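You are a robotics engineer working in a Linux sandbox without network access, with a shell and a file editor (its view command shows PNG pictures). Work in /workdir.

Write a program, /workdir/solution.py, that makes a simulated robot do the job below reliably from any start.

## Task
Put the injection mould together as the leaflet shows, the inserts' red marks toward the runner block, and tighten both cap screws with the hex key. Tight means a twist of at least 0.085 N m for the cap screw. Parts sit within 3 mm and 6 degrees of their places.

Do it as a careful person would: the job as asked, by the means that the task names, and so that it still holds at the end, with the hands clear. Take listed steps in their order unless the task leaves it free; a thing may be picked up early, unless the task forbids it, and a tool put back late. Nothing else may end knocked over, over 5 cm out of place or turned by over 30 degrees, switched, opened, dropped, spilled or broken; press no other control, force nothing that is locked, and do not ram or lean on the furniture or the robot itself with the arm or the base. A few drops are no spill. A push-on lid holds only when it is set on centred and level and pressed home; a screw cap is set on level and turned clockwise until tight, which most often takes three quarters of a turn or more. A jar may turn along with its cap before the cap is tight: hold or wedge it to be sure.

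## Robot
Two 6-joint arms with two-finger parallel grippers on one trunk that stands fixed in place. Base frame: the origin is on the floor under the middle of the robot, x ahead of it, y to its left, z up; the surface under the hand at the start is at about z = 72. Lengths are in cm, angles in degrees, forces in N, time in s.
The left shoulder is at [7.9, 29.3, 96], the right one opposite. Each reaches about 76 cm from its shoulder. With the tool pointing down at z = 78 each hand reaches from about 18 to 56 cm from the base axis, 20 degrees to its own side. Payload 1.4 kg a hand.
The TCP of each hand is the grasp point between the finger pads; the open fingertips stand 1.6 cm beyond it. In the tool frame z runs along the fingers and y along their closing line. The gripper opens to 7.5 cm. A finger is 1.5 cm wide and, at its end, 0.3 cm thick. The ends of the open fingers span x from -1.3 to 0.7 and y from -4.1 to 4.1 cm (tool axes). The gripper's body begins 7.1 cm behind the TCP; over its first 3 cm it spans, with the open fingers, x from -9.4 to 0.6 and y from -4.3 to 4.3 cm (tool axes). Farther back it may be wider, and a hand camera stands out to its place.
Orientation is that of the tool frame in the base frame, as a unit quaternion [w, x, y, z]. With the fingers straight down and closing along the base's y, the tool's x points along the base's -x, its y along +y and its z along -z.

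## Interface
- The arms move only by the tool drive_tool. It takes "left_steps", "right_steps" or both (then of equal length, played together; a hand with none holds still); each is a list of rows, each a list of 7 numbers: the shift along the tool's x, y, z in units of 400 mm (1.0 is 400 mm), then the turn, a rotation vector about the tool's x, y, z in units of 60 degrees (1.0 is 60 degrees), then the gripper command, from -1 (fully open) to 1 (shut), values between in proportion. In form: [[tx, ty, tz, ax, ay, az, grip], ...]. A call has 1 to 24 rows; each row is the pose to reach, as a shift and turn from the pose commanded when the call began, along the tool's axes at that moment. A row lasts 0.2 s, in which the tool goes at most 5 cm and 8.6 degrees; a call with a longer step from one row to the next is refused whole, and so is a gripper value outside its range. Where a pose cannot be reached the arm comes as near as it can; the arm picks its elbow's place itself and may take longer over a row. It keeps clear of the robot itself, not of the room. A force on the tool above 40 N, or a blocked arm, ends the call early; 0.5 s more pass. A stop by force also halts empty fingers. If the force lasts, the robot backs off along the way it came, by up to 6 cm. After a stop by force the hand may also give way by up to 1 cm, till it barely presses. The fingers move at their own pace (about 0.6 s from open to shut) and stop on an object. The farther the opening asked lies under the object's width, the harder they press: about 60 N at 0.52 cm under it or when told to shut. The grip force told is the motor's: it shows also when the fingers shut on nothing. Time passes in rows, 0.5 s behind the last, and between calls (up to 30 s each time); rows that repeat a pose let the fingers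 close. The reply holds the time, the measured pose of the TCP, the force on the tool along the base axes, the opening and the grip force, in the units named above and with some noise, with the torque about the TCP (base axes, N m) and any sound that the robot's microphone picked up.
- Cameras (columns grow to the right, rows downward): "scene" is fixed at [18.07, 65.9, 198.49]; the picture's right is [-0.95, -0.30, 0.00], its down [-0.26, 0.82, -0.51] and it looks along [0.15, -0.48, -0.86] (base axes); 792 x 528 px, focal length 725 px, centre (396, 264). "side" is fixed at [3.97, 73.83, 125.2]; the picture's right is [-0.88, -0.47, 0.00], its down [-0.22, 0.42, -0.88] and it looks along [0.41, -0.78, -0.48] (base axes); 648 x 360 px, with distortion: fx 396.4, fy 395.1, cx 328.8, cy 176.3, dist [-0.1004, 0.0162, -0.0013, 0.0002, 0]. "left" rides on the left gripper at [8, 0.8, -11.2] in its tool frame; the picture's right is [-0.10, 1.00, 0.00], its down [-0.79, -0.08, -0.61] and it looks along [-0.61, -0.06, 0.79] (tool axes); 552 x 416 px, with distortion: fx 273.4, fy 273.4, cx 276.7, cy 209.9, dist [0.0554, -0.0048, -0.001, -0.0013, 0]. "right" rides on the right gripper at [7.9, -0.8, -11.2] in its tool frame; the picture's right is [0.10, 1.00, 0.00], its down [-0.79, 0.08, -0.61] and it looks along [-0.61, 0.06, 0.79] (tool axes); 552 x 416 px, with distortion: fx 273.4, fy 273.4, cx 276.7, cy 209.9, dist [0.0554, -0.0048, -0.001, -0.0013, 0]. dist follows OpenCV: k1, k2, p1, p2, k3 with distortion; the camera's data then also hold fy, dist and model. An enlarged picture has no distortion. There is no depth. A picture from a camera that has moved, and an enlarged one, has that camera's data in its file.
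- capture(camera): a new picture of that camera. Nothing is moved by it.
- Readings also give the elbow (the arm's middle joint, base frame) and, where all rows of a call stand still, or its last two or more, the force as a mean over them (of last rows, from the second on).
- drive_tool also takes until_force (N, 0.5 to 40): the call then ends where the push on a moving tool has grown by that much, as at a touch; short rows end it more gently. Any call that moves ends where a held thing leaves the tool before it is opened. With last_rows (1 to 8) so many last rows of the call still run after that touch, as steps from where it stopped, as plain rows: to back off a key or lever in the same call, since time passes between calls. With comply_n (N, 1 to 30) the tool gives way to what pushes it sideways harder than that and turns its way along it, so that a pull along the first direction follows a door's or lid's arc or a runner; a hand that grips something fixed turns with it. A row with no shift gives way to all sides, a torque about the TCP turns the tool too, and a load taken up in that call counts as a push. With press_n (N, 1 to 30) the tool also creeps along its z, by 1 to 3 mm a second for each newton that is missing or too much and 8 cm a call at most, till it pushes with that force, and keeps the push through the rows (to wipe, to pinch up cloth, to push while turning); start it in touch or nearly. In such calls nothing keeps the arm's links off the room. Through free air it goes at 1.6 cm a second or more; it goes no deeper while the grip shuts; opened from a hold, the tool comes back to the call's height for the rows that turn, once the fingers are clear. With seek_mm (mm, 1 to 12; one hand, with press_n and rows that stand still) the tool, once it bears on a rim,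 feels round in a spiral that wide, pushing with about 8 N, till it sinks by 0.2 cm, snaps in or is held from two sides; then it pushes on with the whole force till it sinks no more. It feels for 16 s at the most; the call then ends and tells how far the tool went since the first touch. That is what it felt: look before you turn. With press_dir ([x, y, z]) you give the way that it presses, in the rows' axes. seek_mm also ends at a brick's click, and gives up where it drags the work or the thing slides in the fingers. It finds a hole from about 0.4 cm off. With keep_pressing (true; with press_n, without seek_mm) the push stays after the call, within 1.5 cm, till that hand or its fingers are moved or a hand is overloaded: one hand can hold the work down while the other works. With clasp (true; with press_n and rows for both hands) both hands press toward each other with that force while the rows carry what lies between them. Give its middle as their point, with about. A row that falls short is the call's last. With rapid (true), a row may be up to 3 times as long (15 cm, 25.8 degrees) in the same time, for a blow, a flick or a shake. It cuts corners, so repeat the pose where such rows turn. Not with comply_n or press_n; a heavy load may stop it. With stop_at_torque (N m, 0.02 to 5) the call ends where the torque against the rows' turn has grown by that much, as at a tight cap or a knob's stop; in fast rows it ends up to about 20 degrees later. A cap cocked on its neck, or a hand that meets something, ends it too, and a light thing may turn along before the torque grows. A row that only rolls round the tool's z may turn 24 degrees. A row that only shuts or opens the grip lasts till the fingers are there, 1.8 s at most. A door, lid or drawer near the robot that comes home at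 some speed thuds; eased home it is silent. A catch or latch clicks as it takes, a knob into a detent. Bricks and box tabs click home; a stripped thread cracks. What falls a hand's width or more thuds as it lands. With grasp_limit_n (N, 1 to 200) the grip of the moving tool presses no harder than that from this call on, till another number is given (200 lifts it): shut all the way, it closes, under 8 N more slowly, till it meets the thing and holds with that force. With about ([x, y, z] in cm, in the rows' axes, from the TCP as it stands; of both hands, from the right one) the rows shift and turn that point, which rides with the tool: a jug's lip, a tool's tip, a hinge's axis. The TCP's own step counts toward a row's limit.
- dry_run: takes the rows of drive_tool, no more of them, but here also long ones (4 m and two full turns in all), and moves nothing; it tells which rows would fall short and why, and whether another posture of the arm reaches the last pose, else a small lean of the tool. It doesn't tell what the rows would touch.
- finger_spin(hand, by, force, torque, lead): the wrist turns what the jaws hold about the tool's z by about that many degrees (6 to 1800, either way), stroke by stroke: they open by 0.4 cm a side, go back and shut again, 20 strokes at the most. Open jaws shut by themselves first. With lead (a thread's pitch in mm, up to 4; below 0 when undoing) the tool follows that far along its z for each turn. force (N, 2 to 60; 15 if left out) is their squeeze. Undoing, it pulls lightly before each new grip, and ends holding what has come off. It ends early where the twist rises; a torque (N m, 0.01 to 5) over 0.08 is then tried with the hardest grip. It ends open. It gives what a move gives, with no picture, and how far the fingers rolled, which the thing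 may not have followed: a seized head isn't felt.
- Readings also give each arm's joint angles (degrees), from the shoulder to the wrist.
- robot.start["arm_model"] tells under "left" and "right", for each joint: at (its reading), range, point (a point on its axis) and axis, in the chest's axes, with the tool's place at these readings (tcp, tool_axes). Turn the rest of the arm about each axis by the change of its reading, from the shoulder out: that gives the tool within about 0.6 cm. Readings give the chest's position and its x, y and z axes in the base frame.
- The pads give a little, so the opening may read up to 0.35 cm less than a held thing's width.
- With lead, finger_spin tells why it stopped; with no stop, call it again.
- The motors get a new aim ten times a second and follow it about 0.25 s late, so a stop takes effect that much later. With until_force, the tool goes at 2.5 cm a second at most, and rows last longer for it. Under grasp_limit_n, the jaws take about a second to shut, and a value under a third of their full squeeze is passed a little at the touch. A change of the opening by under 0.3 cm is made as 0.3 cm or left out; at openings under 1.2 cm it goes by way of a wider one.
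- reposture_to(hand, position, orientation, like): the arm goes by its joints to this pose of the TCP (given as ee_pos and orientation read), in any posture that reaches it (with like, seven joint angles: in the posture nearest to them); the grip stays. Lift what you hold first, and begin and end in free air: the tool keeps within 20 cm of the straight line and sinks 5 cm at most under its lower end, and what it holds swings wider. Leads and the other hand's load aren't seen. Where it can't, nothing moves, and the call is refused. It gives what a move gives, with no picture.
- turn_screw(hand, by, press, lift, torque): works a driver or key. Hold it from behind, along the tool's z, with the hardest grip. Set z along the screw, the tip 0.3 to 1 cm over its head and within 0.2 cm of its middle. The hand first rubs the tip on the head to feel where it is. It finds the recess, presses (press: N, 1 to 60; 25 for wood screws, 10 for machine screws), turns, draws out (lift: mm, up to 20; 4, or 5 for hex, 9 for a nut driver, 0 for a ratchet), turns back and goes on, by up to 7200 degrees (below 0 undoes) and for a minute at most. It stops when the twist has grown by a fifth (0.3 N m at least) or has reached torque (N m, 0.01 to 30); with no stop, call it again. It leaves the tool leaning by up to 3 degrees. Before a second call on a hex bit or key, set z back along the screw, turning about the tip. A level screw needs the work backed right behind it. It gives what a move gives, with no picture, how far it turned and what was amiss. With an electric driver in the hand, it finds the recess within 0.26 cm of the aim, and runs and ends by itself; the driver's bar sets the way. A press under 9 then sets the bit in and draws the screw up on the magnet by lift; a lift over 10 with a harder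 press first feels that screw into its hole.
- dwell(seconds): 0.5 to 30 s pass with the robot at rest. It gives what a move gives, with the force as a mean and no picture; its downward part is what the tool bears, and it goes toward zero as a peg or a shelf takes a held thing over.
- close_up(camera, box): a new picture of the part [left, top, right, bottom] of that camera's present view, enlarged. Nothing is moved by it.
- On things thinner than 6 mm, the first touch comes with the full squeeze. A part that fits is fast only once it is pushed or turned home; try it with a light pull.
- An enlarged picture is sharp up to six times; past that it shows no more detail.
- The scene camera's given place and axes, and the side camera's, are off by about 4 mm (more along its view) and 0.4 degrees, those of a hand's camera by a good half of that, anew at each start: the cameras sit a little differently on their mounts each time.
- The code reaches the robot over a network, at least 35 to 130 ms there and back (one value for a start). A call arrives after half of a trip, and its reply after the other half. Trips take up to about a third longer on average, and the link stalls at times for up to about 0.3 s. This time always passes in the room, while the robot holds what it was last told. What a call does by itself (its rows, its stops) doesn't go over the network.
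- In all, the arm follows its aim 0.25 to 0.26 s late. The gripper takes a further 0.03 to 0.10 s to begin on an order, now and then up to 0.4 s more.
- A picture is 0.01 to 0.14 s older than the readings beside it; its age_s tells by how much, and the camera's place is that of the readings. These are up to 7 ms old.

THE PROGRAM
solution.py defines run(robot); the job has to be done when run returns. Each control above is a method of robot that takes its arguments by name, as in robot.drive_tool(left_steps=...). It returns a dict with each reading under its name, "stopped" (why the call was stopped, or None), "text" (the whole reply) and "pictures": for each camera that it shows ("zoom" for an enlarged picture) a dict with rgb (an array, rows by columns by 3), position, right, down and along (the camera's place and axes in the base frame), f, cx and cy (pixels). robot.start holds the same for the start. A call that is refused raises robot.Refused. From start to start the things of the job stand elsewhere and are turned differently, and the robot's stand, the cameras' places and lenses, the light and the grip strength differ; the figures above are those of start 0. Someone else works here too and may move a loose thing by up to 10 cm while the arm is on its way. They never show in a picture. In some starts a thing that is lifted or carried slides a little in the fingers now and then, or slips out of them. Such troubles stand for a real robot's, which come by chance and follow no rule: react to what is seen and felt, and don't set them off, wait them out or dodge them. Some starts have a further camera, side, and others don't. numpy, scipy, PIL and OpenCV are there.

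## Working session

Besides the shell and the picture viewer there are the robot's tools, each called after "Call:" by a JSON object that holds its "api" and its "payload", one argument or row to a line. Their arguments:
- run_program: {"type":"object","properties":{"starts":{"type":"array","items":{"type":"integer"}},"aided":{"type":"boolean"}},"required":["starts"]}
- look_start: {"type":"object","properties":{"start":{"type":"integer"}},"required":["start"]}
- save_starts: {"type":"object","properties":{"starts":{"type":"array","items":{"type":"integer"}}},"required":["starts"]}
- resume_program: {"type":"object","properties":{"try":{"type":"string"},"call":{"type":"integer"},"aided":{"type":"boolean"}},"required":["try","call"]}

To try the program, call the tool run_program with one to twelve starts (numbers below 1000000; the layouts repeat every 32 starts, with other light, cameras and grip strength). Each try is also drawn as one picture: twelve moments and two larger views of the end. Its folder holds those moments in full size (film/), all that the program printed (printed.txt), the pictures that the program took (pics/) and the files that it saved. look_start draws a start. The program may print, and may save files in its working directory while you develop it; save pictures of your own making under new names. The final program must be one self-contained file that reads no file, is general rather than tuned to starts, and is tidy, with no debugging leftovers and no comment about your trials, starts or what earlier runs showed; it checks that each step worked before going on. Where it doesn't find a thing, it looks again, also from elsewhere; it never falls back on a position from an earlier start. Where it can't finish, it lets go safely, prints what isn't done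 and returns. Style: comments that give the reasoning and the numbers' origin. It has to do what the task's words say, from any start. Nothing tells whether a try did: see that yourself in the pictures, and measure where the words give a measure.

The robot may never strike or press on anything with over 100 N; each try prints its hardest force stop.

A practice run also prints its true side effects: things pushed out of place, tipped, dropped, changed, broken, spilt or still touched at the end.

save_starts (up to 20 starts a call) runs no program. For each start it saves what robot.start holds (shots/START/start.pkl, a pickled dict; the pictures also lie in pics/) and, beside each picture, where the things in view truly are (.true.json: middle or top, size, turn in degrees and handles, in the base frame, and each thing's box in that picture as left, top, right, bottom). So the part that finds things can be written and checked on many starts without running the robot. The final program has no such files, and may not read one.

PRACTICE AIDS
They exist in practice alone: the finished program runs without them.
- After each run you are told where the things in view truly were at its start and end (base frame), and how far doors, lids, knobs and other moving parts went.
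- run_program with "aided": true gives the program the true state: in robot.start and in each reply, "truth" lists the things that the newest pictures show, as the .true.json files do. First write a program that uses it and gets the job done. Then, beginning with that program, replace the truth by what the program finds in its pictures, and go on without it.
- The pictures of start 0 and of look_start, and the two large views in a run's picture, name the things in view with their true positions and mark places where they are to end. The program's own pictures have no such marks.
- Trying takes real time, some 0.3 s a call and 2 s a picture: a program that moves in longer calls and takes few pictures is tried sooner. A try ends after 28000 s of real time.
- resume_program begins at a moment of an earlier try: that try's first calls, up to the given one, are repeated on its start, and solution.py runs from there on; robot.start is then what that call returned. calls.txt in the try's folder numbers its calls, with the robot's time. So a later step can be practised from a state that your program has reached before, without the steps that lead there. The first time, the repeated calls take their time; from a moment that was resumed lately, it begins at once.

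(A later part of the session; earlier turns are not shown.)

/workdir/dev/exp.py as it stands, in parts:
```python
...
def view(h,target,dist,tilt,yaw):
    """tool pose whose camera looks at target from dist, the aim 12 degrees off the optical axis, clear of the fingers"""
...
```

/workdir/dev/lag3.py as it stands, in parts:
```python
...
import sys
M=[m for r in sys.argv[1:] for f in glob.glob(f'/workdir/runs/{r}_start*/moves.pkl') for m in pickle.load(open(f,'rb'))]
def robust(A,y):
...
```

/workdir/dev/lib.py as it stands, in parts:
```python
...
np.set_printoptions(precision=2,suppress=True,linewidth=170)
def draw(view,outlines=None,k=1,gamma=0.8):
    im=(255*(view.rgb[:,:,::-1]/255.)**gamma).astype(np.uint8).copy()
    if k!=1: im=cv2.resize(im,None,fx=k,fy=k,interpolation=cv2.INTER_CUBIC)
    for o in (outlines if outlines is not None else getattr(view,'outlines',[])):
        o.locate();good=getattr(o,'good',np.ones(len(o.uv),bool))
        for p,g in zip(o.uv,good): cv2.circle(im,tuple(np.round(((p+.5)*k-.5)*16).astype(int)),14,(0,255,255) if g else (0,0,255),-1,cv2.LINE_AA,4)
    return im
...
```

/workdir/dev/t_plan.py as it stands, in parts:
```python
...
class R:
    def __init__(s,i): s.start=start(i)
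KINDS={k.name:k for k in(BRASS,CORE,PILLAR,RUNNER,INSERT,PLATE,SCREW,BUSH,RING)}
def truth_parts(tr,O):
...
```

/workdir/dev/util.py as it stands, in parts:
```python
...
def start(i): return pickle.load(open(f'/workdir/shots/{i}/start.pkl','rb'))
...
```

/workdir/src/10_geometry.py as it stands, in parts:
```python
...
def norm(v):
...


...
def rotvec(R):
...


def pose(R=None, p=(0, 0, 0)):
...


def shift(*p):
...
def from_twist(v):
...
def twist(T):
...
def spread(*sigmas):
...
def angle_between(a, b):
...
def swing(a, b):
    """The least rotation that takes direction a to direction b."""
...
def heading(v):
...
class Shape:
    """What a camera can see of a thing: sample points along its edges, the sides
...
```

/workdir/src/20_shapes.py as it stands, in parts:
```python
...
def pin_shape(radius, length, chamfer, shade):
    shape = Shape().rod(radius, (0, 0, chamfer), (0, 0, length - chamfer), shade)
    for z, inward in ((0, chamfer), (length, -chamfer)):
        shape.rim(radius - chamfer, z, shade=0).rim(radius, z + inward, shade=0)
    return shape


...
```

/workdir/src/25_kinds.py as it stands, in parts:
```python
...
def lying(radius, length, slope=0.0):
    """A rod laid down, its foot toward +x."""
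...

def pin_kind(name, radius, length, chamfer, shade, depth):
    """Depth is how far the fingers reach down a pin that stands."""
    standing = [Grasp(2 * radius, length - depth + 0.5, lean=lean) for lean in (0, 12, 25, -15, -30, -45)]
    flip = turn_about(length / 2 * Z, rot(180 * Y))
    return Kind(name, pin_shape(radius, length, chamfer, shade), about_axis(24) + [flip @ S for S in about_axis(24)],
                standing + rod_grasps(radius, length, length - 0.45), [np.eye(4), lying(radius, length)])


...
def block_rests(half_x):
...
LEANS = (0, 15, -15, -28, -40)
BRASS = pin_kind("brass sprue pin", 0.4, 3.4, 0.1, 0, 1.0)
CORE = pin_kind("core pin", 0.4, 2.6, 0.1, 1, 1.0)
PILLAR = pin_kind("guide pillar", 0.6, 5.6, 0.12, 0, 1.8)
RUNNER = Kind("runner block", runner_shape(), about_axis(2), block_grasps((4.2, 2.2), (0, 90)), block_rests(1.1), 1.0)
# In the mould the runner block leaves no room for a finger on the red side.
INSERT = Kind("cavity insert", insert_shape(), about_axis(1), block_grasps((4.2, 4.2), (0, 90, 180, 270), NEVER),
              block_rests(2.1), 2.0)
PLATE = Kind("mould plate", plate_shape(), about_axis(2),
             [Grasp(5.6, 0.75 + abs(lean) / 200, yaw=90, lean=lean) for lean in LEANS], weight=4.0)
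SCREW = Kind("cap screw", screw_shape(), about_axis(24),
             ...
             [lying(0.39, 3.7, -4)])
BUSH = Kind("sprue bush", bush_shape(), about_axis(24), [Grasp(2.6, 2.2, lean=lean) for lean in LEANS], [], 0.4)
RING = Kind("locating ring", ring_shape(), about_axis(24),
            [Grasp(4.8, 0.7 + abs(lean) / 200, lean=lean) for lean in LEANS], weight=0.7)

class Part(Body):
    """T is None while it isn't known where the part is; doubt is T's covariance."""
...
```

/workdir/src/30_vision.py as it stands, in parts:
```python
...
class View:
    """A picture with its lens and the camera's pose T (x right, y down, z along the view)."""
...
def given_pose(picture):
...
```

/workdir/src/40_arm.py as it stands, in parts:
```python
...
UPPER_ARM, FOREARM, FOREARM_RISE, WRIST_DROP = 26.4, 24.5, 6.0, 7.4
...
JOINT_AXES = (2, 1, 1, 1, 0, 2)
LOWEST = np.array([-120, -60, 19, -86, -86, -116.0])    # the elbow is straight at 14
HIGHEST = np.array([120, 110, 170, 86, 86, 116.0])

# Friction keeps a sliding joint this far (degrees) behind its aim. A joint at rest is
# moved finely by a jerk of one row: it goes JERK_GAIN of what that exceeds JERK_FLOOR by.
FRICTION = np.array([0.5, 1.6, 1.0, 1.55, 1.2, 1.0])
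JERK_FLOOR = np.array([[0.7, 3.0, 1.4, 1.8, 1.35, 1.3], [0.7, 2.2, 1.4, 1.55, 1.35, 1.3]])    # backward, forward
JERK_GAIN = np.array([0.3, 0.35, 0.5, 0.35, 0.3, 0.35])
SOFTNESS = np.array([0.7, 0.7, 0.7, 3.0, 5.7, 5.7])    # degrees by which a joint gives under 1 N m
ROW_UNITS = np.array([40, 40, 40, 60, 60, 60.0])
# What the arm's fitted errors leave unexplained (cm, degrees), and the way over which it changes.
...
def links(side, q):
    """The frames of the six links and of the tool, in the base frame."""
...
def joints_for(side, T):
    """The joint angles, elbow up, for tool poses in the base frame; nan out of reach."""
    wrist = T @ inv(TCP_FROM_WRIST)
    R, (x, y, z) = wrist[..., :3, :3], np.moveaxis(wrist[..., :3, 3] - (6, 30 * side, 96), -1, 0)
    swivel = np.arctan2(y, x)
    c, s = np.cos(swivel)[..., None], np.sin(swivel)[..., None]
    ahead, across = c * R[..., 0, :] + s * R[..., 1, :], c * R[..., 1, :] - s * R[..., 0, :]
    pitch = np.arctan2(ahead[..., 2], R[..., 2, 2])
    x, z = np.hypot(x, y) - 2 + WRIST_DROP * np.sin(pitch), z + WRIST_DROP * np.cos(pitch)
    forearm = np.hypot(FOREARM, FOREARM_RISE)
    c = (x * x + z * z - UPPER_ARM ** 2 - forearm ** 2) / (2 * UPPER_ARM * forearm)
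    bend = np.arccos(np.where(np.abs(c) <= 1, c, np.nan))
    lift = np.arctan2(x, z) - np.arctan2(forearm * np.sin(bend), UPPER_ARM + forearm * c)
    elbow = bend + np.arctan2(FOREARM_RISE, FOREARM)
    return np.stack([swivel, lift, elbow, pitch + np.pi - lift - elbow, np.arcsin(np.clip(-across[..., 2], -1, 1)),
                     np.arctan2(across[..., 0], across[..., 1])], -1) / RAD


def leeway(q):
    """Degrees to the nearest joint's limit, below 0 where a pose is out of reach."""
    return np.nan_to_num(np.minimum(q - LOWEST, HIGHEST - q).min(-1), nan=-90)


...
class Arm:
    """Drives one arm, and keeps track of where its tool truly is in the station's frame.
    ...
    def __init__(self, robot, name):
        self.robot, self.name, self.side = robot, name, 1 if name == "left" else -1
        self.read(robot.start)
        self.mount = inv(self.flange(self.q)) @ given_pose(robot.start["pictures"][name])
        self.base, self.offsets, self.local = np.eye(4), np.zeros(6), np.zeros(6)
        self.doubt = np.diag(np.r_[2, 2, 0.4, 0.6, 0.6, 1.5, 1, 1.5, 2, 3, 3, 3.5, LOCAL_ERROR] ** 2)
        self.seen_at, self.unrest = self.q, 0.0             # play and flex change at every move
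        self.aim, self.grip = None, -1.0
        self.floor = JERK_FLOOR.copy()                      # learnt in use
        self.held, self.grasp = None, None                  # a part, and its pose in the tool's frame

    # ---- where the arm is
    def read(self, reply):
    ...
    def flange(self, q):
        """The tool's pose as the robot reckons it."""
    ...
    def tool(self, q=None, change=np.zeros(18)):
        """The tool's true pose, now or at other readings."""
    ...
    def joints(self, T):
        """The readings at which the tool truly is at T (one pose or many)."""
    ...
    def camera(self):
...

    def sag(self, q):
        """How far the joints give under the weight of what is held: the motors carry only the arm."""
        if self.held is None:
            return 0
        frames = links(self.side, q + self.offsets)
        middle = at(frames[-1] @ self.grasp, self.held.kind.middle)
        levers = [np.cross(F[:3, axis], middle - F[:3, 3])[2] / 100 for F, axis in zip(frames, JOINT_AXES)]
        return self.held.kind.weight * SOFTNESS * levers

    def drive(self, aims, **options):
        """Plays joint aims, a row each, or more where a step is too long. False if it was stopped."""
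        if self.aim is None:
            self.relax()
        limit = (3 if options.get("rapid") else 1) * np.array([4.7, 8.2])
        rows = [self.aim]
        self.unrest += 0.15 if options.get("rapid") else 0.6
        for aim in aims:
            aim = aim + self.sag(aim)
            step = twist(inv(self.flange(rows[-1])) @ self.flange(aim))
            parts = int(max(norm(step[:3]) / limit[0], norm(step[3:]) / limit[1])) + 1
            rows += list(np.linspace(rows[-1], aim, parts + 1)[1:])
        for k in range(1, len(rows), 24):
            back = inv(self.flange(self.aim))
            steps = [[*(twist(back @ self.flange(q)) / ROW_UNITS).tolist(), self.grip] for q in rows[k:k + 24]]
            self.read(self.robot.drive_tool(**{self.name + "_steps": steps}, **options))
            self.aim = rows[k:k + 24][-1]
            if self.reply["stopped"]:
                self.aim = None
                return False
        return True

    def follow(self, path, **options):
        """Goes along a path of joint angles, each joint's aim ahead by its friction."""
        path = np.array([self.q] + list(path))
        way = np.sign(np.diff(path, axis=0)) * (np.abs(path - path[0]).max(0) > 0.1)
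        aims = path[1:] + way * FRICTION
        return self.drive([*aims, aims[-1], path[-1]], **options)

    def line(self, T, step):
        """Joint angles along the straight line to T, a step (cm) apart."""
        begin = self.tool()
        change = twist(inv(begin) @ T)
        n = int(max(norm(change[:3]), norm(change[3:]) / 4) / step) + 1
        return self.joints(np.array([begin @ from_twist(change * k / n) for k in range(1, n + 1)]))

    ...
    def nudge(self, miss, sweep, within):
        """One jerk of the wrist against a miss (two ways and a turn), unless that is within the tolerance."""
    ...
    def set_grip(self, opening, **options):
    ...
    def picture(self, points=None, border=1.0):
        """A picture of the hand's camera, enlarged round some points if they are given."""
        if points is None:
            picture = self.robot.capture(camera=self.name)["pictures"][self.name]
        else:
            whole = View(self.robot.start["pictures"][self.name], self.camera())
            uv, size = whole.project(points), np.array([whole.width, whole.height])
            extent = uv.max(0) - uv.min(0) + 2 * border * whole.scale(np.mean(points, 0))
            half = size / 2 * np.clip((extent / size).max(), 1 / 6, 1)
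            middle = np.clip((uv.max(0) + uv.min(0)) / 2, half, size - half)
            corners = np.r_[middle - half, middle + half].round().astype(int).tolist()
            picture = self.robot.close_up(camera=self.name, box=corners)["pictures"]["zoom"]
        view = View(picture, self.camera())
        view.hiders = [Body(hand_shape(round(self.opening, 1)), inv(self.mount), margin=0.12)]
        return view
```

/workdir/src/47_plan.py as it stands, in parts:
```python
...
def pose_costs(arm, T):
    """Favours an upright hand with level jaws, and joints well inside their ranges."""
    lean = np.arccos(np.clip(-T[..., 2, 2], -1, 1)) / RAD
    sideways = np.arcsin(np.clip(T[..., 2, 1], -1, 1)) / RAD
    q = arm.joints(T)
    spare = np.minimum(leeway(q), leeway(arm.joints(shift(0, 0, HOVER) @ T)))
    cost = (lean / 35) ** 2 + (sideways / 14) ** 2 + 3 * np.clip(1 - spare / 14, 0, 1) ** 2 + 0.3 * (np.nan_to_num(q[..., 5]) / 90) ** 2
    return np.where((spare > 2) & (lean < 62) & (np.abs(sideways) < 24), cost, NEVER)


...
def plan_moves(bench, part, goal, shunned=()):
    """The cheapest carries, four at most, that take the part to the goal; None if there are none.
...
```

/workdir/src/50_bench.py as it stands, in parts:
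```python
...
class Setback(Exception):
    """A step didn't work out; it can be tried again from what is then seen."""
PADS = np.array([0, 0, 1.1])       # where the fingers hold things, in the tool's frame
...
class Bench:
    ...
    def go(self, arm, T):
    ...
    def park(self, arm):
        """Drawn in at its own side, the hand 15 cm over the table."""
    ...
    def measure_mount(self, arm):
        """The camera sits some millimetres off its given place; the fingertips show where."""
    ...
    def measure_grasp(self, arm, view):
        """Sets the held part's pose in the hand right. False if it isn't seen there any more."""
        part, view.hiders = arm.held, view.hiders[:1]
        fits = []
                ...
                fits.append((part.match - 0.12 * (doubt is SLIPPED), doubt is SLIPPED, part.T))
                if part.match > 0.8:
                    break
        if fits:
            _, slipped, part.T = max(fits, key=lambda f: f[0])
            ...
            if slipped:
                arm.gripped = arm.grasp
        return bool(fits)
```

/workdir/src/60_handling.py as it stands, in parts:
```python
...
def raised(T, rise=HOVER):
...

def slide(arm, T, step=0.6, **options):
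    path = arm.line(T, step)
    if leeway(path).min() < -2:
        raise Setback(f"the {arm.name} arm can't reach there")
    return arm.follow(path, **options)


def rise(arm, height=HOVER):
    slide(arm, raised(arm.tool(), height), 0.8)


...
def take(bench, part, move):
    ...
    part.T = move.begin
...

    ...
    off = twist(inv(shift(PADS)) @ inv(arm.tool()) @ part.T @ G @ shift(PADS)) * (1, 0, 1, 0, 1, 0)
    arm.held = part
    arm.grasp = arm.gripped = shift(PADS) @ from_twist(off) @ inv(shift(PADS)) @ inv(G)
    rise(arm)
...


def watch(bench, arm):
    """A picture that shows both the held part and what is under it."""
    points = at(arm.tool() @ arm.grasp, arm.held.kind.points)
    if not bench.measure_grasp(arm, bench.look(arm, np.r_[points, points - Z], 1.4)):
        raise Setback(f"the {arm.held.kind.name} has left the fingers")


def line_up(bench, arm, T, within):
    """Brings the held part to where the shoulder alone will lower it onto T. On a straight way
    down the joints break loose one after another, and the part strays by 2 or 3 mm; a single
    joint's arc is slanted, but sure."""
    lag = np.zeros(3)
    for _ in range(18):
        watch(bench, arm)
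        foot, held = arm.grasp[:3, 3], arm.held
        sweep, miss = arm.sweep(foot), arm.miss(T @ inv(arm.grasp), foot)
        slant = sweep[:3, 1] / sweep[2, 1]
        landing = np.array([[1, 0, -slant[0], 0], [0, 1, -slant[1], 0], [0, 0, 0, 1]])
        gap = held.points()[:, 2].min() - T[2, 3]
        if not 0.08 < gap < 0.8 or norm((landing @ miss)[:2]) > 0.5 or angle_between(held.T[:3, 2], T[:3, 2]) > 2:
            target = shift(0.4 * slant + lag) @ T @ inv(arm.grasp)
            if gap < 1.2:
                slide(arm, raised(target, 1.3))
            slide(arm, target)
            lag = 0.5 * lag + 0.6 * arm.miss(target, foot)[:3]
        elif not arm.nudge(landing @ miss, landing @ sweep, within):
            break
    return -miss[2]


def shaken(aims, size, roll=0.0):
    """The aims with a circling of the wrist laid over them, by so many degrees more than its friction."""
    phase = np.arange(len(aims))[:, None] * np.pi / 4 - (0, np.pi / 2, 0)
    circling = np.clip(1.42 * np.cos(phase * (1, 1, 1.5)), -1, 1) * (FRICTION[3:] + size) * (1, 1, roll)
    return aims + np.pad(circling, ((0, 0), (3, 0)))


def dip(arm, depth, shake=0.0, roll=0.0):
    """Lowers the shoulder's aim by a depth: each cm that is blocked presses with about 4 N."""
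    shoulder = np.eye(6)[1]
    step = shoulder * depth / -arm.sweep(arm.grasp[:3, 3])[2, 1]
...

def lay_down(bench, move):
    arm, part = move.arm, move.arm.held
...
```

View /workdir/runs/004_start7/leaf_all.png

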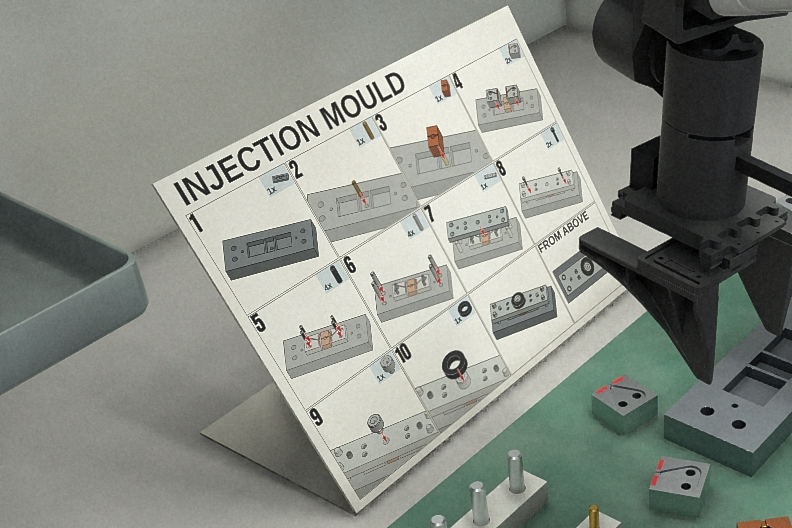

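View /tmp/leaf.png

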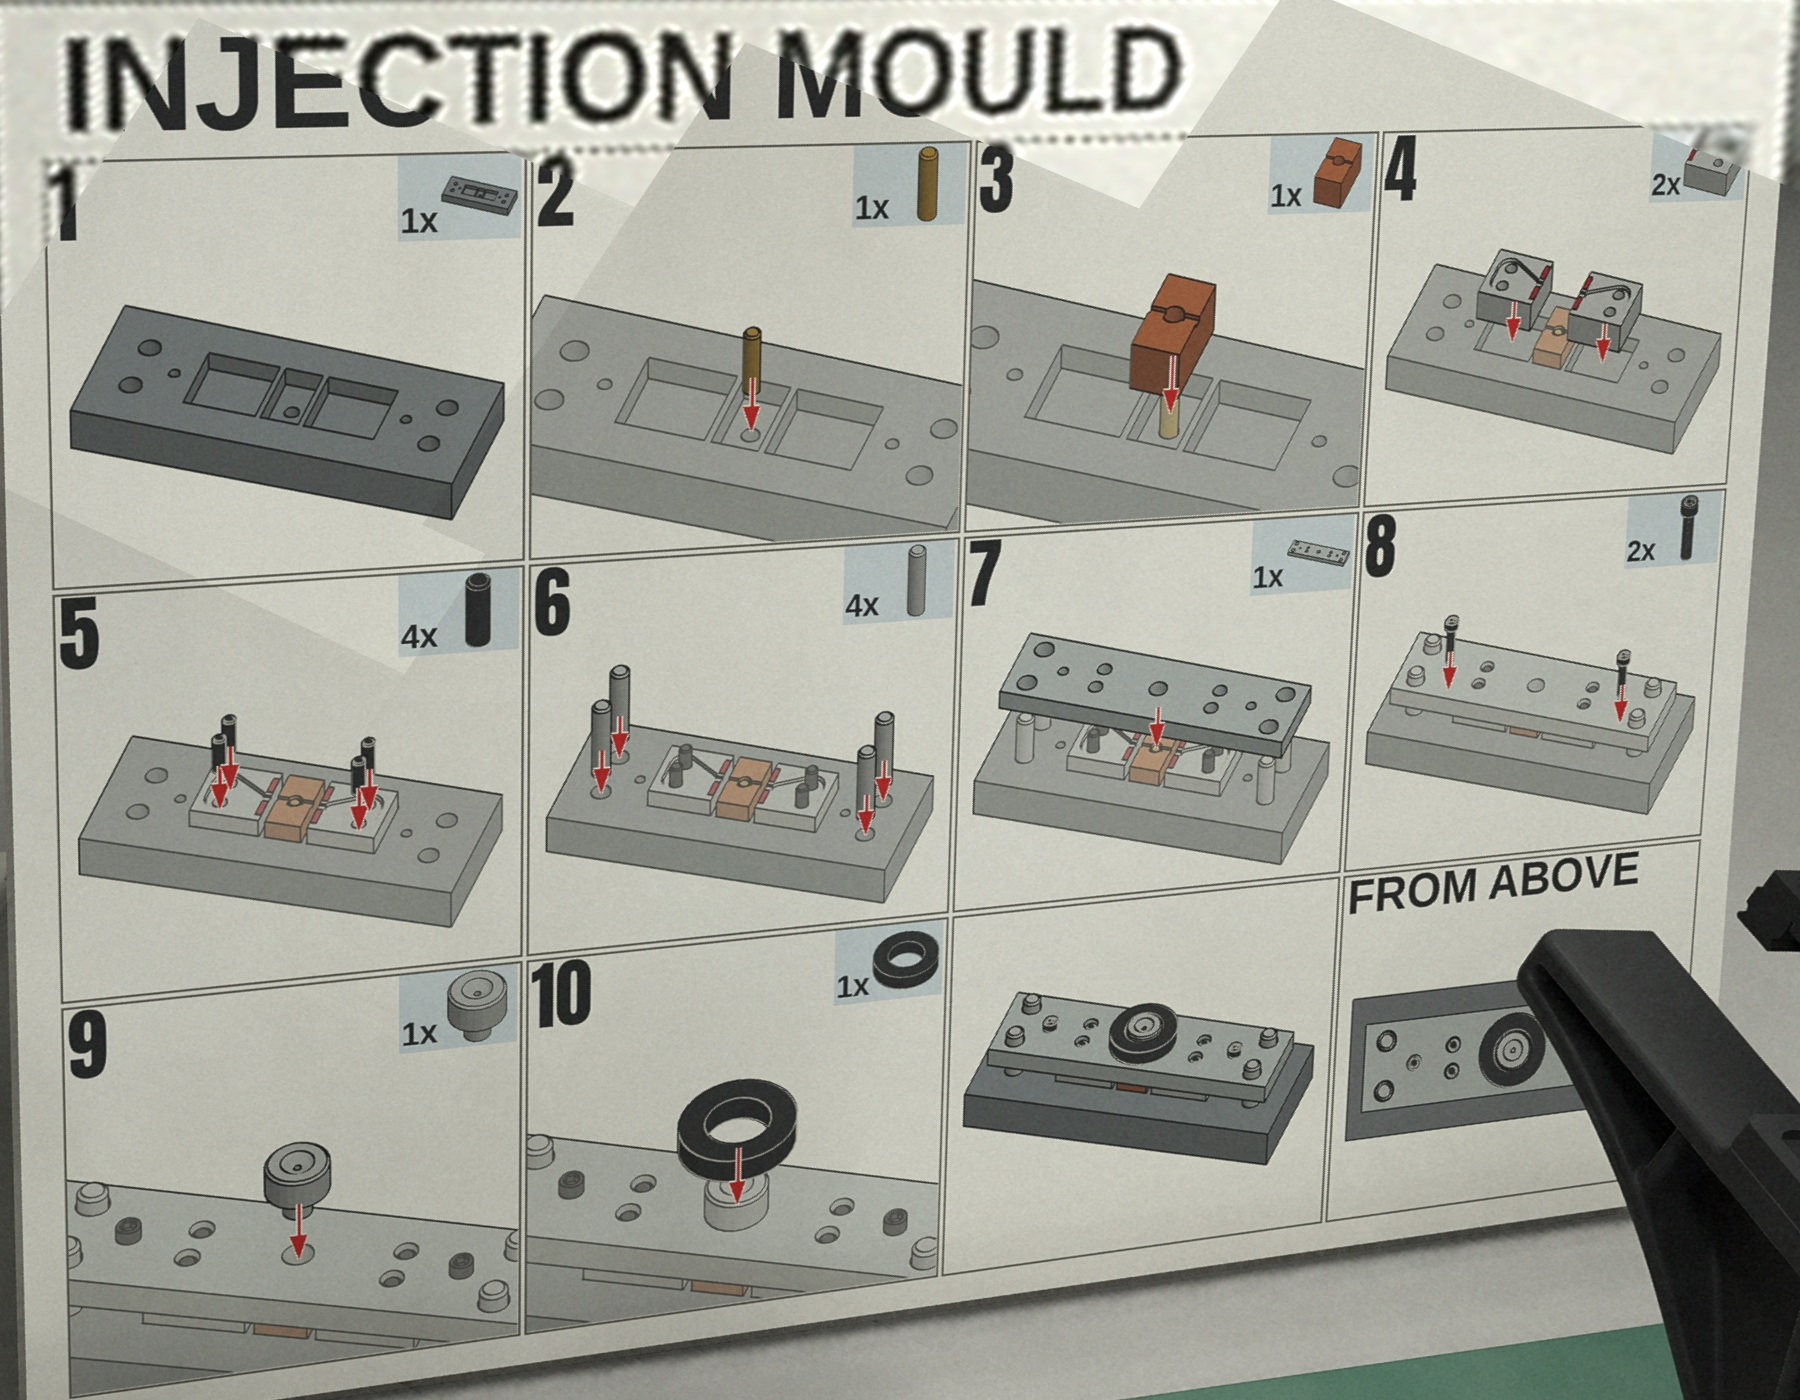

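```bash
cd /workdir && ./p - <<'E'
import re
def sub(path,a,b,count=1):
    s=open(path).read();assert a in s,(path,a);open(path,'w').write(s.replace(a,b,count))
A='src/40_arm.py'
sub(A,'''# Friction keeps a sliding joint this far (degrees) behind its aim. A joint at rest is
# moved finely by a jerk of one row: it goes JERK_GAIN of what that exceeds JERK_FLOOR by.
FRICTION = np.array([0.5, 1.6, 1.0, 1.55, 1.2, 1.0])
''','''# Measured joint by joint. Friction keeps a sliding joint so many degrees behind its aim, and
# more for each N m that it bears; a load that the motors don't know of bends it by SOFTNESS.
FRICTION, FRICTION_PER_LOAD = np.array([0.5, 0.63, 1.1, 1.5, 1.15, 1.05]), np.array([0, 0.15, 0, 0.34, 0.85, 0])
SOFTNESS = np.array([0.7, 0.7, 0.55, 4.4, 3.5, 5.7])
ARM_WEIGHTS = [(2, (8, 0, 4), 10), (3, (2, 0, -4), 4), (6, (-3, 0, -12), 9)]     # link, place on it, N
# A joint at rest is moved finely by a jerk of one row: it goes JERK_GAIN of what that exceeds JERK_FLOOR by.
''')
sub(A,'''SOFTNESS = np.array([0.7, 0.7, 0.7, 3.0, 5.7, 5.7])    # degrees by which a joint gives under 1 N m
''','')
sub(A,'''    """The joint angles, elbow up, for tool poses in the base frame; nan out of reach."""''','''    """The joint angles, elbow up, for tool poses in the base frame. Out of reach, the elbow is at its limit."""''')
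sub(A,'''    bend = np.arccos(np.where(np.abs(c) <= 1, c, np.nan))
''','''    straight = np.arctan2(FOREARM_RISE, FOREARM)
    bend = np.clip(np.arccos(np.clip(c, -1, 1)), LOWEST[2] * RAD - straight, HIGHEST[2] * RAD - straight)
''')
sub(A,"elbow = bend + np.arctan2(FOREARM_RISE, FOREARM)","elbow = bend + straight")
sub(A,'''    """Degrees to the nearest joint's limit, below 0 where a pose is out of reach."""
    return np.nan_to_num(np.minimum(q - LOWEST, HIGHEST - q).min(-1), nan=-90)''','''    """Degrees to the nearest joint's limit, below 0 where a pose is out of reach."""
    return np.minimum(q - LOWEST, HIGHEST - q).min(-1) - 0.01''')
s=open(A).read()
i,j=s.index('    def sag(self, q):'),s.index('    def drive(self')
s=s[:i]+'''    def loads(self, q):
        """The torques (N m) that the arm's own weight, and what it holds, put on the joints."""
        frames = links(self.side, q + self.offsets)

        def torques(link, place, weight):
            point = at(frames[link], place)
            return np.array([-weight * np.cross(F[:3, axis], point - F[:3, 3])[2] / 100 * (joint <= link)
                             for joint, (F, axis) in enumerate(zip(frames, JOINT_AXES))])
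        held = torques(6, at(self.grasp, self.held.kind.middle), self.held.kind.weight) if self.held else 0
        return sum(torques(*w) for w in ARM_WEIGHTS), held

    def friction(self):
        return FRICTION + FRICTION_PER_LOAD * np.abs(sum(self.loads(self.q)))

    def sag(self, q):
        """How far the joints give: the motors carry all but a twentieth of the arm, and nothing of its load."""
        own, held = self.loads(q)
        return SOFTNESS * (own / 20 + held)

'''+s[j:]
s=s.replace("aim = aim + self.sag(aim)","aim = np.clip(aim - self.sag(aim), LOWEST - 1.5, HIGHEST + 1.5)")
s=s.replace("aims = path[1:] + way * FRICTION","aims = path[1:] + way * self.friction()")
s=s.replace("return self.joints(np.array([begin @ from_twist(change * k / n) for k in range(1, n + 1)]))","poses = np.array([begin @ from_twist(change * k / n) for k in range(1, n + 1)])\n        return np.clip(self.joints(poses), LOWEST, HIGHEST)")
s=s.replace('''        self.read(robot.start)
        self.mount = inv(self.flange(self.q)) @ given_pose(robot.start["pictures"][name])
''','''        self.read(robot.capture(camera=name))
        self.lens = self.reply["pictures"][name]
        self.mount = inv(self.flange(self.q)) @ given_pose(self.lens)
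''').replace('View(self.robot.start["pictures"][self.name], self.camera())','View(self.lens, self.camera())')
open(A,'w').write(s)
P='src/47_plan.py'
sub(P,'''    cost = (lean / 35) ** 2 + (sideways / 14) ** 2 + 3 * np.clip(1 - spare / 14, 0, 1) ** 2 + 0.3 * (np.nan_to_num(q[..., 5]) / 90) ** 2
''','''    cost = (lean / 35) ** 2 + (sideways / 14) ** 2 + 3 * np.clip(1 - spare / 14, 0, 1) ** 2 + 0.3 * (q[..., 5] / 90) ** 2
    cost += (np.maximum(52 - q[..., 2], 0) / 9) ** 2     # a nearly straight elbow swings far for a small step
''')
K='src/25_kinds.py'
sub(K,'def pin_kind(name, radius, length, chamfer, shade, depth):','def pin_kind(name, radius, length, chamfer, shade, depth, weight):')
sub(K,'[np.eye(4), lying(radius, length)])','[np.eye(4), lying(radius, length)], weight)')
sub(K,'0.4, 3.4, 0.1, 0, 1.0)','0.4, 3.4, (0.1, 0.1), 0, 1.0, 0.15)')
sub(K,'0.4, 2.6, 0.1, 1, 1.0)','0.4, 2.6, (0.07, 0.15), 1, 1.0, 0.1)')
sub(K,'0.6, 5.6, 0.12, 0, 1.8)','0.6, 5.6, (0.15, 0.15), 0, 1.8, 0.5)')
sub(K,'block_rests(1.1), 1.0)','block_rests(1.1), 1.8)')
sub(K,'block_rests(2.1), 2.0)','block_rests(2.1), 3.2)')
sub(K,'weight=4.0)','weight=8.0)')
sub(K,'[], 0.4)','[], 0.6)')
sub(K,'weight=0.7)','weight=1.0)')
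sub('src/20_shapes.py','''    shape = Shape().rod(radius, (0, 0, chamfer), (0, 0, length - chamfer), shade)
    for z, inward in ((0, chamfer), (length, -chamfer)):
        shape.rim(radius - chamfer, z, shade=0).rim(radius, z + inward, shade=0)
''','''    across, along = chamfer
    shape = Shape().rod(radius, (0, 0, along), (0, 0, length - along), shade)
    for z, inward in ((0, along), (length, -along)):
        shape.rim(radius - across, z, shade=0).rim(radius, z + inward, shade=0)
''')
E
grep -n "FRICTION" src/*.py
```

```text
src/40_arm.py:13:FRICTION, FRICTION_PER_LOAD = np.array([0.5, 0.63, 1.1, 1.5, 1.15, 1.05]), np.array([0, 0.15, 0, 0.34, 0.85, 0])
src/40_arm.py:164:        return FRICTION + FRICTION_PER_LOAD * np.abs(sum(self.loads(self.q)))
src/60_handling.py:97:    circling = np.clip(1.42 * np.cos(phase * (1, 1, 1.5)), -1, 1) * (FRICTION[3:] + size) * (1, 1, roll)
src/60_handling.py:105:    aims = arm.q + shoulder * FRICTION[1] + np.outer([0.3, 0.6, 1, 1], step)
src/60_handling.py:114:    aims = np.r_[path, np.tile(path[-1], (6, 1))] + np.sign(path[-1] - arm.q) * FRICTION * (0, 1, 1, 0, 0, 0)
```

```bash
cd /workdir && ./p - <<'E'
def sub(path,a,b,count=1):
    s=open(path).read();assert a in s,(path,a);open(path,'w').write(s.replace(a,b,count))
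H='src/60_handling.py'
s=open(H).read()
i,j=s.index('def watch('),s.index('def lay_down(')
s=s[:i]+'''def watch(bench, arm):
    """A picture that shows both the held part and what is under it."""
    if arm.opening < arm.held_width - 0.3:
        raise Setback(f"the {arm.held.kind.name} has left the fingers")
    points = at(arm.tool() @ arm.grasp, arm.held.kind.points)
    bench.measure_grasp(arm, bench.look(arm, np.r_[points, points - Z], 1.4))


def line_up(bench, arm, T, within):
    """Brings the held part to where the shoulder alone will lower it onto T, and tells how far that
    is. On a straight way down the joints break loose one after another, and the part strays by
    2 or 3 mm; a single joint's arc is slanted, but sure."""
    lag = np.zeros(3)
    for _ in range(18):
        foot, held = arm.grasp[:3, 3], arm.held
        sweep, miss = arm.sweep(foot), arm.miss(T @ inv(arm.grasp), foot)
        slant = sweep[:3, 1] / sweep[2, 1]
        landing = np.array([[1, 0, -slant[0], 0], [0, 1, -slant[1], 0], [0, 0, 0, 1]])
        gap = held.points()[:, 2].min() - T[2, 3]
        if gap < 0.08:
            back_off(arm, 0.3 - gap)
        elif gap > 0.9 or norm((landing @ miss)[:2]) > 0.6 or angle_between(held.T[:3, 2], T[:3, 2]) > 2.5:
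            target = shift(0.45 * slant + lag) @ T @ inv(arm.grasp)
            if gap < 0.6:
                back_off(arm, 0.9 - gap)
            slide(arm, target)
            lag = 0.5 * lag + 0.6 * arm.miss(target, foot)[:3]
        elif not arm.nudge(landing @ miss, landing @ sweep, within):
            break
        watch(bench, arm)
    return -miss[2]


def shaken(arm, aims, size, roll=0.0):
    """The aims with a circling of the wrist laid over them, by so many degrees more than its friction."""
    phase = np.arange(len(aims))[:, None] * np.pi / 4 - (0, np.pi / 2, 0)
    circling = np.clip(1.42 * np.cos(phase * (1, 1, 1.5)), -1, 1) * (arm.friction()[3:] + size) * (1, 1, roll)
    return aims + np.pad(circling, ((0, 0), (3, 0)))


def shoulder_aims(arm, rise):
    """Aims with which the shoulder alone raises the fingertips so far."""
    step = rise / arm.sweep(PADS)[2, 1]
    return arm.q + np.outer(np.sign(step) * arm.friction()[1] + step * np.array([0.3, 0.6, 1, 1]), np.eye(6)[1])


def dip(arm, depth, shake=0.0, roll=0.0):
    """Lowers the shoulder's aim by a depth: each cm that is blocked presses with about 4 N."""
    aims = shoulder_aims(arm, -depth)
    if shake:
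        aims = np.r_[aims, shaken(arm, np.tile(aims[-1], (16, 1)), shake, roll), aims[-1:]]
    arm.drive(aims)


def back_off(arm, height):
    """Up by the shoulder alone. It breaks loose in steps of some millimetres, or not at once."""
    begin = arm.tool()[2, 3]
    for more in (0, 0.15, 0.3, 0.5):
        left = height - (arm.tool()[2, 3] - begin)
        if left > 0.4 * height:
            arm.drive(shoulder_aims(arm, left + more))


def press_down(arm, T, roll):
    """Lowers the held part along its guide to a little under T, shaking it so that it can't wedge."""
    path = arm.line(raised(T, -0.5) @ inv(arm.grasp), 0.2)
    aims = np.r_[path, np.tile(path[-1], (6, 1))] + np.sign(path[-1] - arm.q) * arm.friction() * (0, 1, 1, 0, 0, 0)
    arm.drive([*shaken(arm, aims, 0.1, roll), aims[-1]])


def let_go(arm, opening):
    part, arm.held = arm.held, None
    part.T = arm.tool() @ arm.grasp
    arm.drive([arm.q])
    arm.set_grip(opening)
    rise(arm)


def seat(bench, arm, goal, rims):
    """Lowers the held part into its place, past the rims: the heights over that place at which it can catch."""
    part = arm.held
    roll = 0.0 if part.kind.round else 1.0
    within = (0.05, 3.0 if part.kind.round else min(0.35, 2.5 / part.kind.radius))
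    misses = presses = 0
    watch(bench, arm)
    while misses < 6:
        height = part.T[2, 3] - goal[2, 3]
        ahead = [rim for rim in rims if rim < height + 0.15]
        if height < (0.1, 0.15, 0.2, 0.3)[presses]:
            return
        if ahead:
            # Should the pictures mislead a little, later tries aim to all sides of the place.
            aside = 0.07 * (misses > 1) * (rot(110 * misses * Z) @ X)
            dip(arm, line_up(bench, arm, shift(aside) @ raised(goal, ahead[0]), within) + 0.9, 0.3, roll)
        elif presses < 3:
            press_down(arm, goal, roll)
            presses += 1
        else:
            rise(arm, rims[0] + 1.2 - height)
            misses, presses = misses + 1, 0
        watch(bench, arm)
        misses += bool(ahead) and part.T[2, 3] - goal[2, 3] > ahead[0] - 0.15
    raise Setback(f"the {part.kind.name} doesn't go in")


def fit_in(bench, move, rims):
    arm, part, goal = move.arm, move.arm.held, move.end
    bench.go(arm, raised(goal, rims[0] + 2) @ inv(arm.grasp))
    bench.look(arm)
    seat(bench, arm, goal, rims)
    let_go(arm, move.opening[1])
    bench.look(arm)
    part.T = goal
    if not bench.track(bench.look(arm, part.points(), 1.5), part, spread(0.03, 0.03, 0.2, 0.5, 0.5, 0.7)):
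        raise Setback(f"the {part.kind.name} isn't in its place")
    part.fitted = True


'''+s[j:]
i,j=s.index('def slide('),s.index('def rise(')
s=s[:i]+'''def slide(arm, T, step=0.6, **options):
    return arm.follow(arm.line(T, step), **options)


'''+s[j:]
s=s.replace("    arm.held = part\n","    arm.held, arm.held_width = part, arm.opening\n")
open(H,'w').write(s)
B='src/50_bench.py'
sub(B,'''                if part.match > 0.8:
                    break
''','''            if part.match > 0.75 or part.seen < 70:
                break
''')
sub(B,'''                arm.gripped = arm.grasp
        return bool(fits)''','''                arm.gripped = arm.grasp
        part.T = arm.tool() @ arm.grasp
        return bool(fits)''')
sub('src/40_arm.py',"        self.held, self.grasp = None, None                  # a part, and its pose in the tool's frame\n","        self.held, self.held_width = None, 0.0\n        self.grasp = self.gripped = None                    # the held part's pose in the tool's frame, now and at first\n")
E
cat > dev/rec.py <<'E'
# dev: helpers for experiments on the robot
from lib import *
import lib,os,types
def truth_origin(robot):
    b=[t for t in robot.start['truth'] if t['name']=='brass sprue pin'][0]['centre'];return np.array([b[0]-2,b[1]-25.1,72.8])
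from t_plan import truth_parts,KINDS
_log=open('log.txt','w',buffering=1) if '/runs/' in os.getcwd() else sys.stdout
def log(*a): print(*a,file=_log)
class Counted:
    """robot proxy: counts calls"""
    def __init__(s,robot,n=0): s.r=robot;s.n=n;s.start=robot.start;s.Refused=robot.Refused;s.time=0
    def __getattr__(s,name):
        f=getattr(s.r,name)
        def g(**k):
            r=f(**k);s.n+=1;s.time=r.get('time',s.time);s.last=r
            if r.get('stopped'): log('    STOP',name,r['stopped'])
            return r
        return g
_n=[0];VIEWS=[];MOVES=[]
def snap(view,tag,extra=(),**meta):
    os.makedirs('dbg',exist_ok=True);_n[0]+=1
    im=draw(view,list(getattr(view,'outlines',[]))+list(extra));cv2.putText(im,f'{_n[0]} {tag}',(4,im.shape[0]-6),0,.45,(0,255,0),1,cv2.LINE_AA)
    cv2.imwrite(f'dbg/{_n[0]:04d}_{tag.split()[0]}.jpg',im)
    if meta: VIEWS.append(dict(n=_n[0],T=view.T,call=getattr(view,'call',None),hiders=[h.T for h in view.hiders],**meta))
def _patch():
    look,track,jerk,follow,picture=Bench.look,Bench.track,Arm.jerk,Arm.follow,Arm.picture
    def picture2(arm,*a,**k):
        v=picture(arm,*a,**k);v.call=arm.robot.n;v.opening=arm.opening;v.arm=arm.name;return v
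    def look2(b,arm,*a,**k):
        p=arm.tool()@shift(0,0,2);v=look(b,arm,*a,**k);v.look_outlines=getattr(v,'outlines',[]);v.outlines=[]
        n=sum(len(o.uv) for o in v.look_outlines);g=sum(o.good.sum() for o in v.look_outlines if hasattr(o,'good'))
        if not a: snap(v,f'look {v.located}',v.look_outlines,kind=None,ok=v.located,opening=arm.opening)
        log(f'  look {"" if a else "#%d"%_n[0]} {arm.name} t={b.robot.time} ok={v.located} {g}/{n}',twist(inv(p)@arm.tool()@shift(0,0,2)))
        return v
    def track2(b,view,part,doubt,*a,**k):
        T=part.T;ok=track(b,view,part,doubt,*a,**k);d=twist(inv(T)@part.T)
        snap(view,f'track {part.kind.name} {ok} {part.match:.2f}',getattr(view,'look_outlines',[]),kind=part.kind.name,P=part.T,ok=ok,match=part.match,opening=getattr(view,'opening',0),held=any(a.held is part for a in b.arms))
        log(f'  track #{_n[0]} {part.kind.name} {ok} {part.match:.2f}/{part.seen}',d);return ok
    def jerk2(a,change):
        q=a.q;jerk(a,change);log('    jerk',change[-3:],'->',a.q-q)
    def follow2(a,path,**k):
        q=a.q;ff=np.sign(np.array(list(path))[-1]-q)*a.friction();r=follow(a,path,**k);path=np.array(list(path));t=a.tool(path[-1])
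        MOVES.append((a.name,a.held.kind.name if a.held else None,q,path,a.q,0,ff-a.sag(a.q)))
        log('    follow',len(path),path[-1]-q,'err',a.q-path[-1],'tip',(a.tool()[:3,3]-t[:3,3]));return r
    Bench.look,Bench.track,Arm.jerk,Arm.follow,Arm.picture=look2,track2,jerk2,follow2,picture2
_patch()
def finish():
    pickle.dump(MOVES,open('moves.pkl','wb'));pickle.dump(VIEWS,open('views.pkl','wb'))
def aided_bench(robot):
    O=truth_origin(robot);b=Bench(Counted(robot))
    for a in b.arms: a.base=shift(-O)
    b.parts=truth_parts(robot.start['truth'],O)
    for p in b.parts:
        if p.kind is BRASS: p.T=shift(2,25.1,.4)
        if p.kind is PILLAR: p.T=shift(*min(PILLAR_RACK_HOLES,key=lambda h:abs(h[1]-p.T[1,3])),.4)
        if p.kind is BUSH: p.T=shift(-7.5,-30.5,1.17)
    for a in b.arms: b.park(a)
    for a in b.arms: log('mount',b.measure_mount(a),twist(a.mount));b.look(a)
    b.O=O;return b,O
def checkpoint(b,name):
    """state without robot, kinds by name"""
    arms=[{k:(b.parts.index(v) if k=='held' and v is not None else v) for k,v in a.__dict__.items() if k!='robot'} for a in b.arms]
    parts=[{**{k:v for k,v in p.__dict__.items() if k not in('shape','kind')},'kind':p.kind.name} for p in b.parts]
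    pickle.dump(dict(arms=arms,parts=parts,n=b.robot.n,O=getattr(b,'O',None)),open(f'cp_{name}.pkl','wb'));log('CHECKPOINT',name,'call',b.robot.n)
def restore(robot,run,name):
    d=pickle.load(open(f'/workdir/runs/{run}/cp_{name}.pkl','rb'));b=Bench(Counted(robot,d['n']));b.O=d['O']
    kinds={k.name:k for k in lib.__dict__.values() if isinstance(k,Kind)}
    b.parts=[]
    for p in d['parts']:
        q=Part(kinds[p.pop('kind')]);q.__dict__.update(p);b.parts.append(q)
    for a,s in zip(b.arms,d['arms']):
        a.__dict__.update(s)
        if a.held is not None: a.held=b.parts[a.held]
    return b
def trace(*names):
    for n in names:
        def w(fn,n):
            def g(*a,**k):
                log('>',n,*[x.kind.name for x in a if isinstance(x,Part)]);r=fn(*a,**k)
                arm=[x for x in a if isinstance(x,Arm)]
                if arm and arm[0].held is not None: T=arm[0].tool()@arm[0].grasp;log('<',n,T[:3,3],rotvec(swing(Z,T[:3,2]))[:2],round(heading(T[:3,0]),1),arm[0].reply[arm[0].name+'_force'],'t',arm[0].reply['time'])
                return r
            return g
        f=w(getattr(lib,n),n);setattr(lib,n,f);globals()[n]=f
E
cat > solution.py <<'E'
import sys; sys.path.insert(0,'/workdir/dev')
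import rec;from rec import *
rec.trace('take','fit_in','lay_down','line_up','dip','back_off','press_down','let_go','watch');from rec import *
def run(robot):
    b,O=aided_bench(robot)
    steps=[(BRASS,shift(0,0,.5),[1.1]),(RUNNER,pose(rot(90*Z),(0,0,1.6)),[2.3,1.2])]+[(INSERT,pose(rot(90*s*Z),(0,3.6*s,1.6)),[1.2]) for s in(-1,1)]+[(CORE,shift(*h,2.6),[1.2]) for h in CORE_HOLES]+[(PILLAR,shift(*h,.4),[2.4]) for h in PILLAR_HOLES]+[(PLATE,shift(0,0,4),[2.0,1.2])]
    out=''
    try:
      for kind,goal,guide in steps:
        t=b.robot.time
        if kind is PLATE: checkpoint(b,'before_plate')
        part=[p for p in b.parts if p.kind is kind and not p.fitted][0];s=''
        while not part.fitted:
            move=plan_moves(b,part,goal)[0];s+=move.arm.name[0]
            take(b,part,move)
            if move.last: fit_in(b,move,guide)
            else: lay_down(b,move)
        out+=f'{kind.name.split()[0]} {s} {round(b.robot.time-t)}s z{part.T[2,3]:.2f}; '
      checkpoint(b,'plate')
    except Setback as e: out+=f'SETBACK {e}'
    finally: finish();print(out)
E
./p dev/t_plan.py
```

```text
Traceback (most recent call last):
  File "/workdir/dev/t_plan.py", line 17, in <module>
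    b=Bench(R(i));O=origin(i)+[0,0,72.8]
  File "/workdir/src/50_bench.py", line 15, in __init__
    self.arms = [Arm(robot, "left"), Arm(robot, "right")]
                 ~~~^^^^^^^^^^^^^^^
  File "/workdir/src/40_arm.py", line 72, in __init__
    self.read(robot.capture(camera=name))
              ^^^^^^^^^^^^^
AttributeError: 'R' object has no attribute 'capture'
```

```bash
cd /workdir && sed -i 's/    def __init__(s,i): s.start=start(i)/    def __init__(s,i): s.start=start(i)\n    def capture(s,camera): return s.start/' dev/t_plan.py && ./p dev/t_plan.py
```

```text
0 [ 39.5 -14.5] brass:r15 runner:l15>r0 cavity:l0>r0 cavity:l15>r0 core:r0 core:l15 core:l0>r0 core:r12 guide:l0>r0 guide:l0 guide:l0>r0 guide:l0 mould:r0 cap:NONE sprue:r0 locating:r0  1.8
1 [ 44.5 -24.5] brass:r0 runner:r0 cavity:r0 cavity:r0 core:l0>r0 core:l30>r0 core:r0 core:r0 guide:l0>r0 guide:l15>r0 guide:r30 guide:l30 mould:r40>r0 cap:NONE sprue:r0 locating:r40>r0  1.7
9 [ 49.5 -14.5] brass:l0>r0 runner:l0>r0 cavity:l0>r0 cavity:l50>r0 core:r15 core:r0 core:l45>r0 core:l0>r0 guide:l15>r0 guide:l30 guide:l30>r0 guide:l30 mould:r15 cap:NONE sprue:r0 locating:r0  1.9
15 [ 44.5 -19.5] brass:r15 runner:NONE cavity:r0 cavity:r15>r0 core:r0 core:l45>r0 core:l45>r0 core:l0>r0 guide:l0>r0 guide:l30 guide:l15>r0 guide:l12 mould:r0 cap:NONE sprue:r0 locating:r0  1.4
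18 [ 39.5 -19.5] brass:r0 runner:NONE cavity:r15>r0 cavity:r0 core:l15>r0 core:r12 core:r0 core:r40>r0 guide:l0>r0 guide:l12 guide:r30 guide:l0 mould:r0 cap:r40 sprue:r0 locating:r0  1.7
21 [49.5 -9.5] brass:l0>r0 runner:l0>r0 cavity:l0>r0 cavity:l30>r0 core:l30>r0 core:r0 core:l0>r0 core:l25 guide:l15>r0 guide:l12 guide:l12>r0 guide:l12 mould:NONE sprue:r0 locating:NONE  1.3
23 [39.5 -4.5] brass:l0 runner:r0 cavity:l0>r0 cavity:l30>l0 core:l0 core:l0 core:l0 core:l0 guide:l25 guide:l0 guide:l12 guide:l0 mould:r0 cap:NONE sprue:r0 locating:r0  1.5
26 [44.5 -9.5] brass:l30 runner:l0>r0 cavity:l0>r0 cavity:l0>r0 core:l15>r0 core:l40 core:r40>r0 core:l30>r0 guide:l0>r0 guide:l0 guide:l0>r0 guide:l0 mould:r15 cap:NONE sprue:r0 locating:r0  2.2
```

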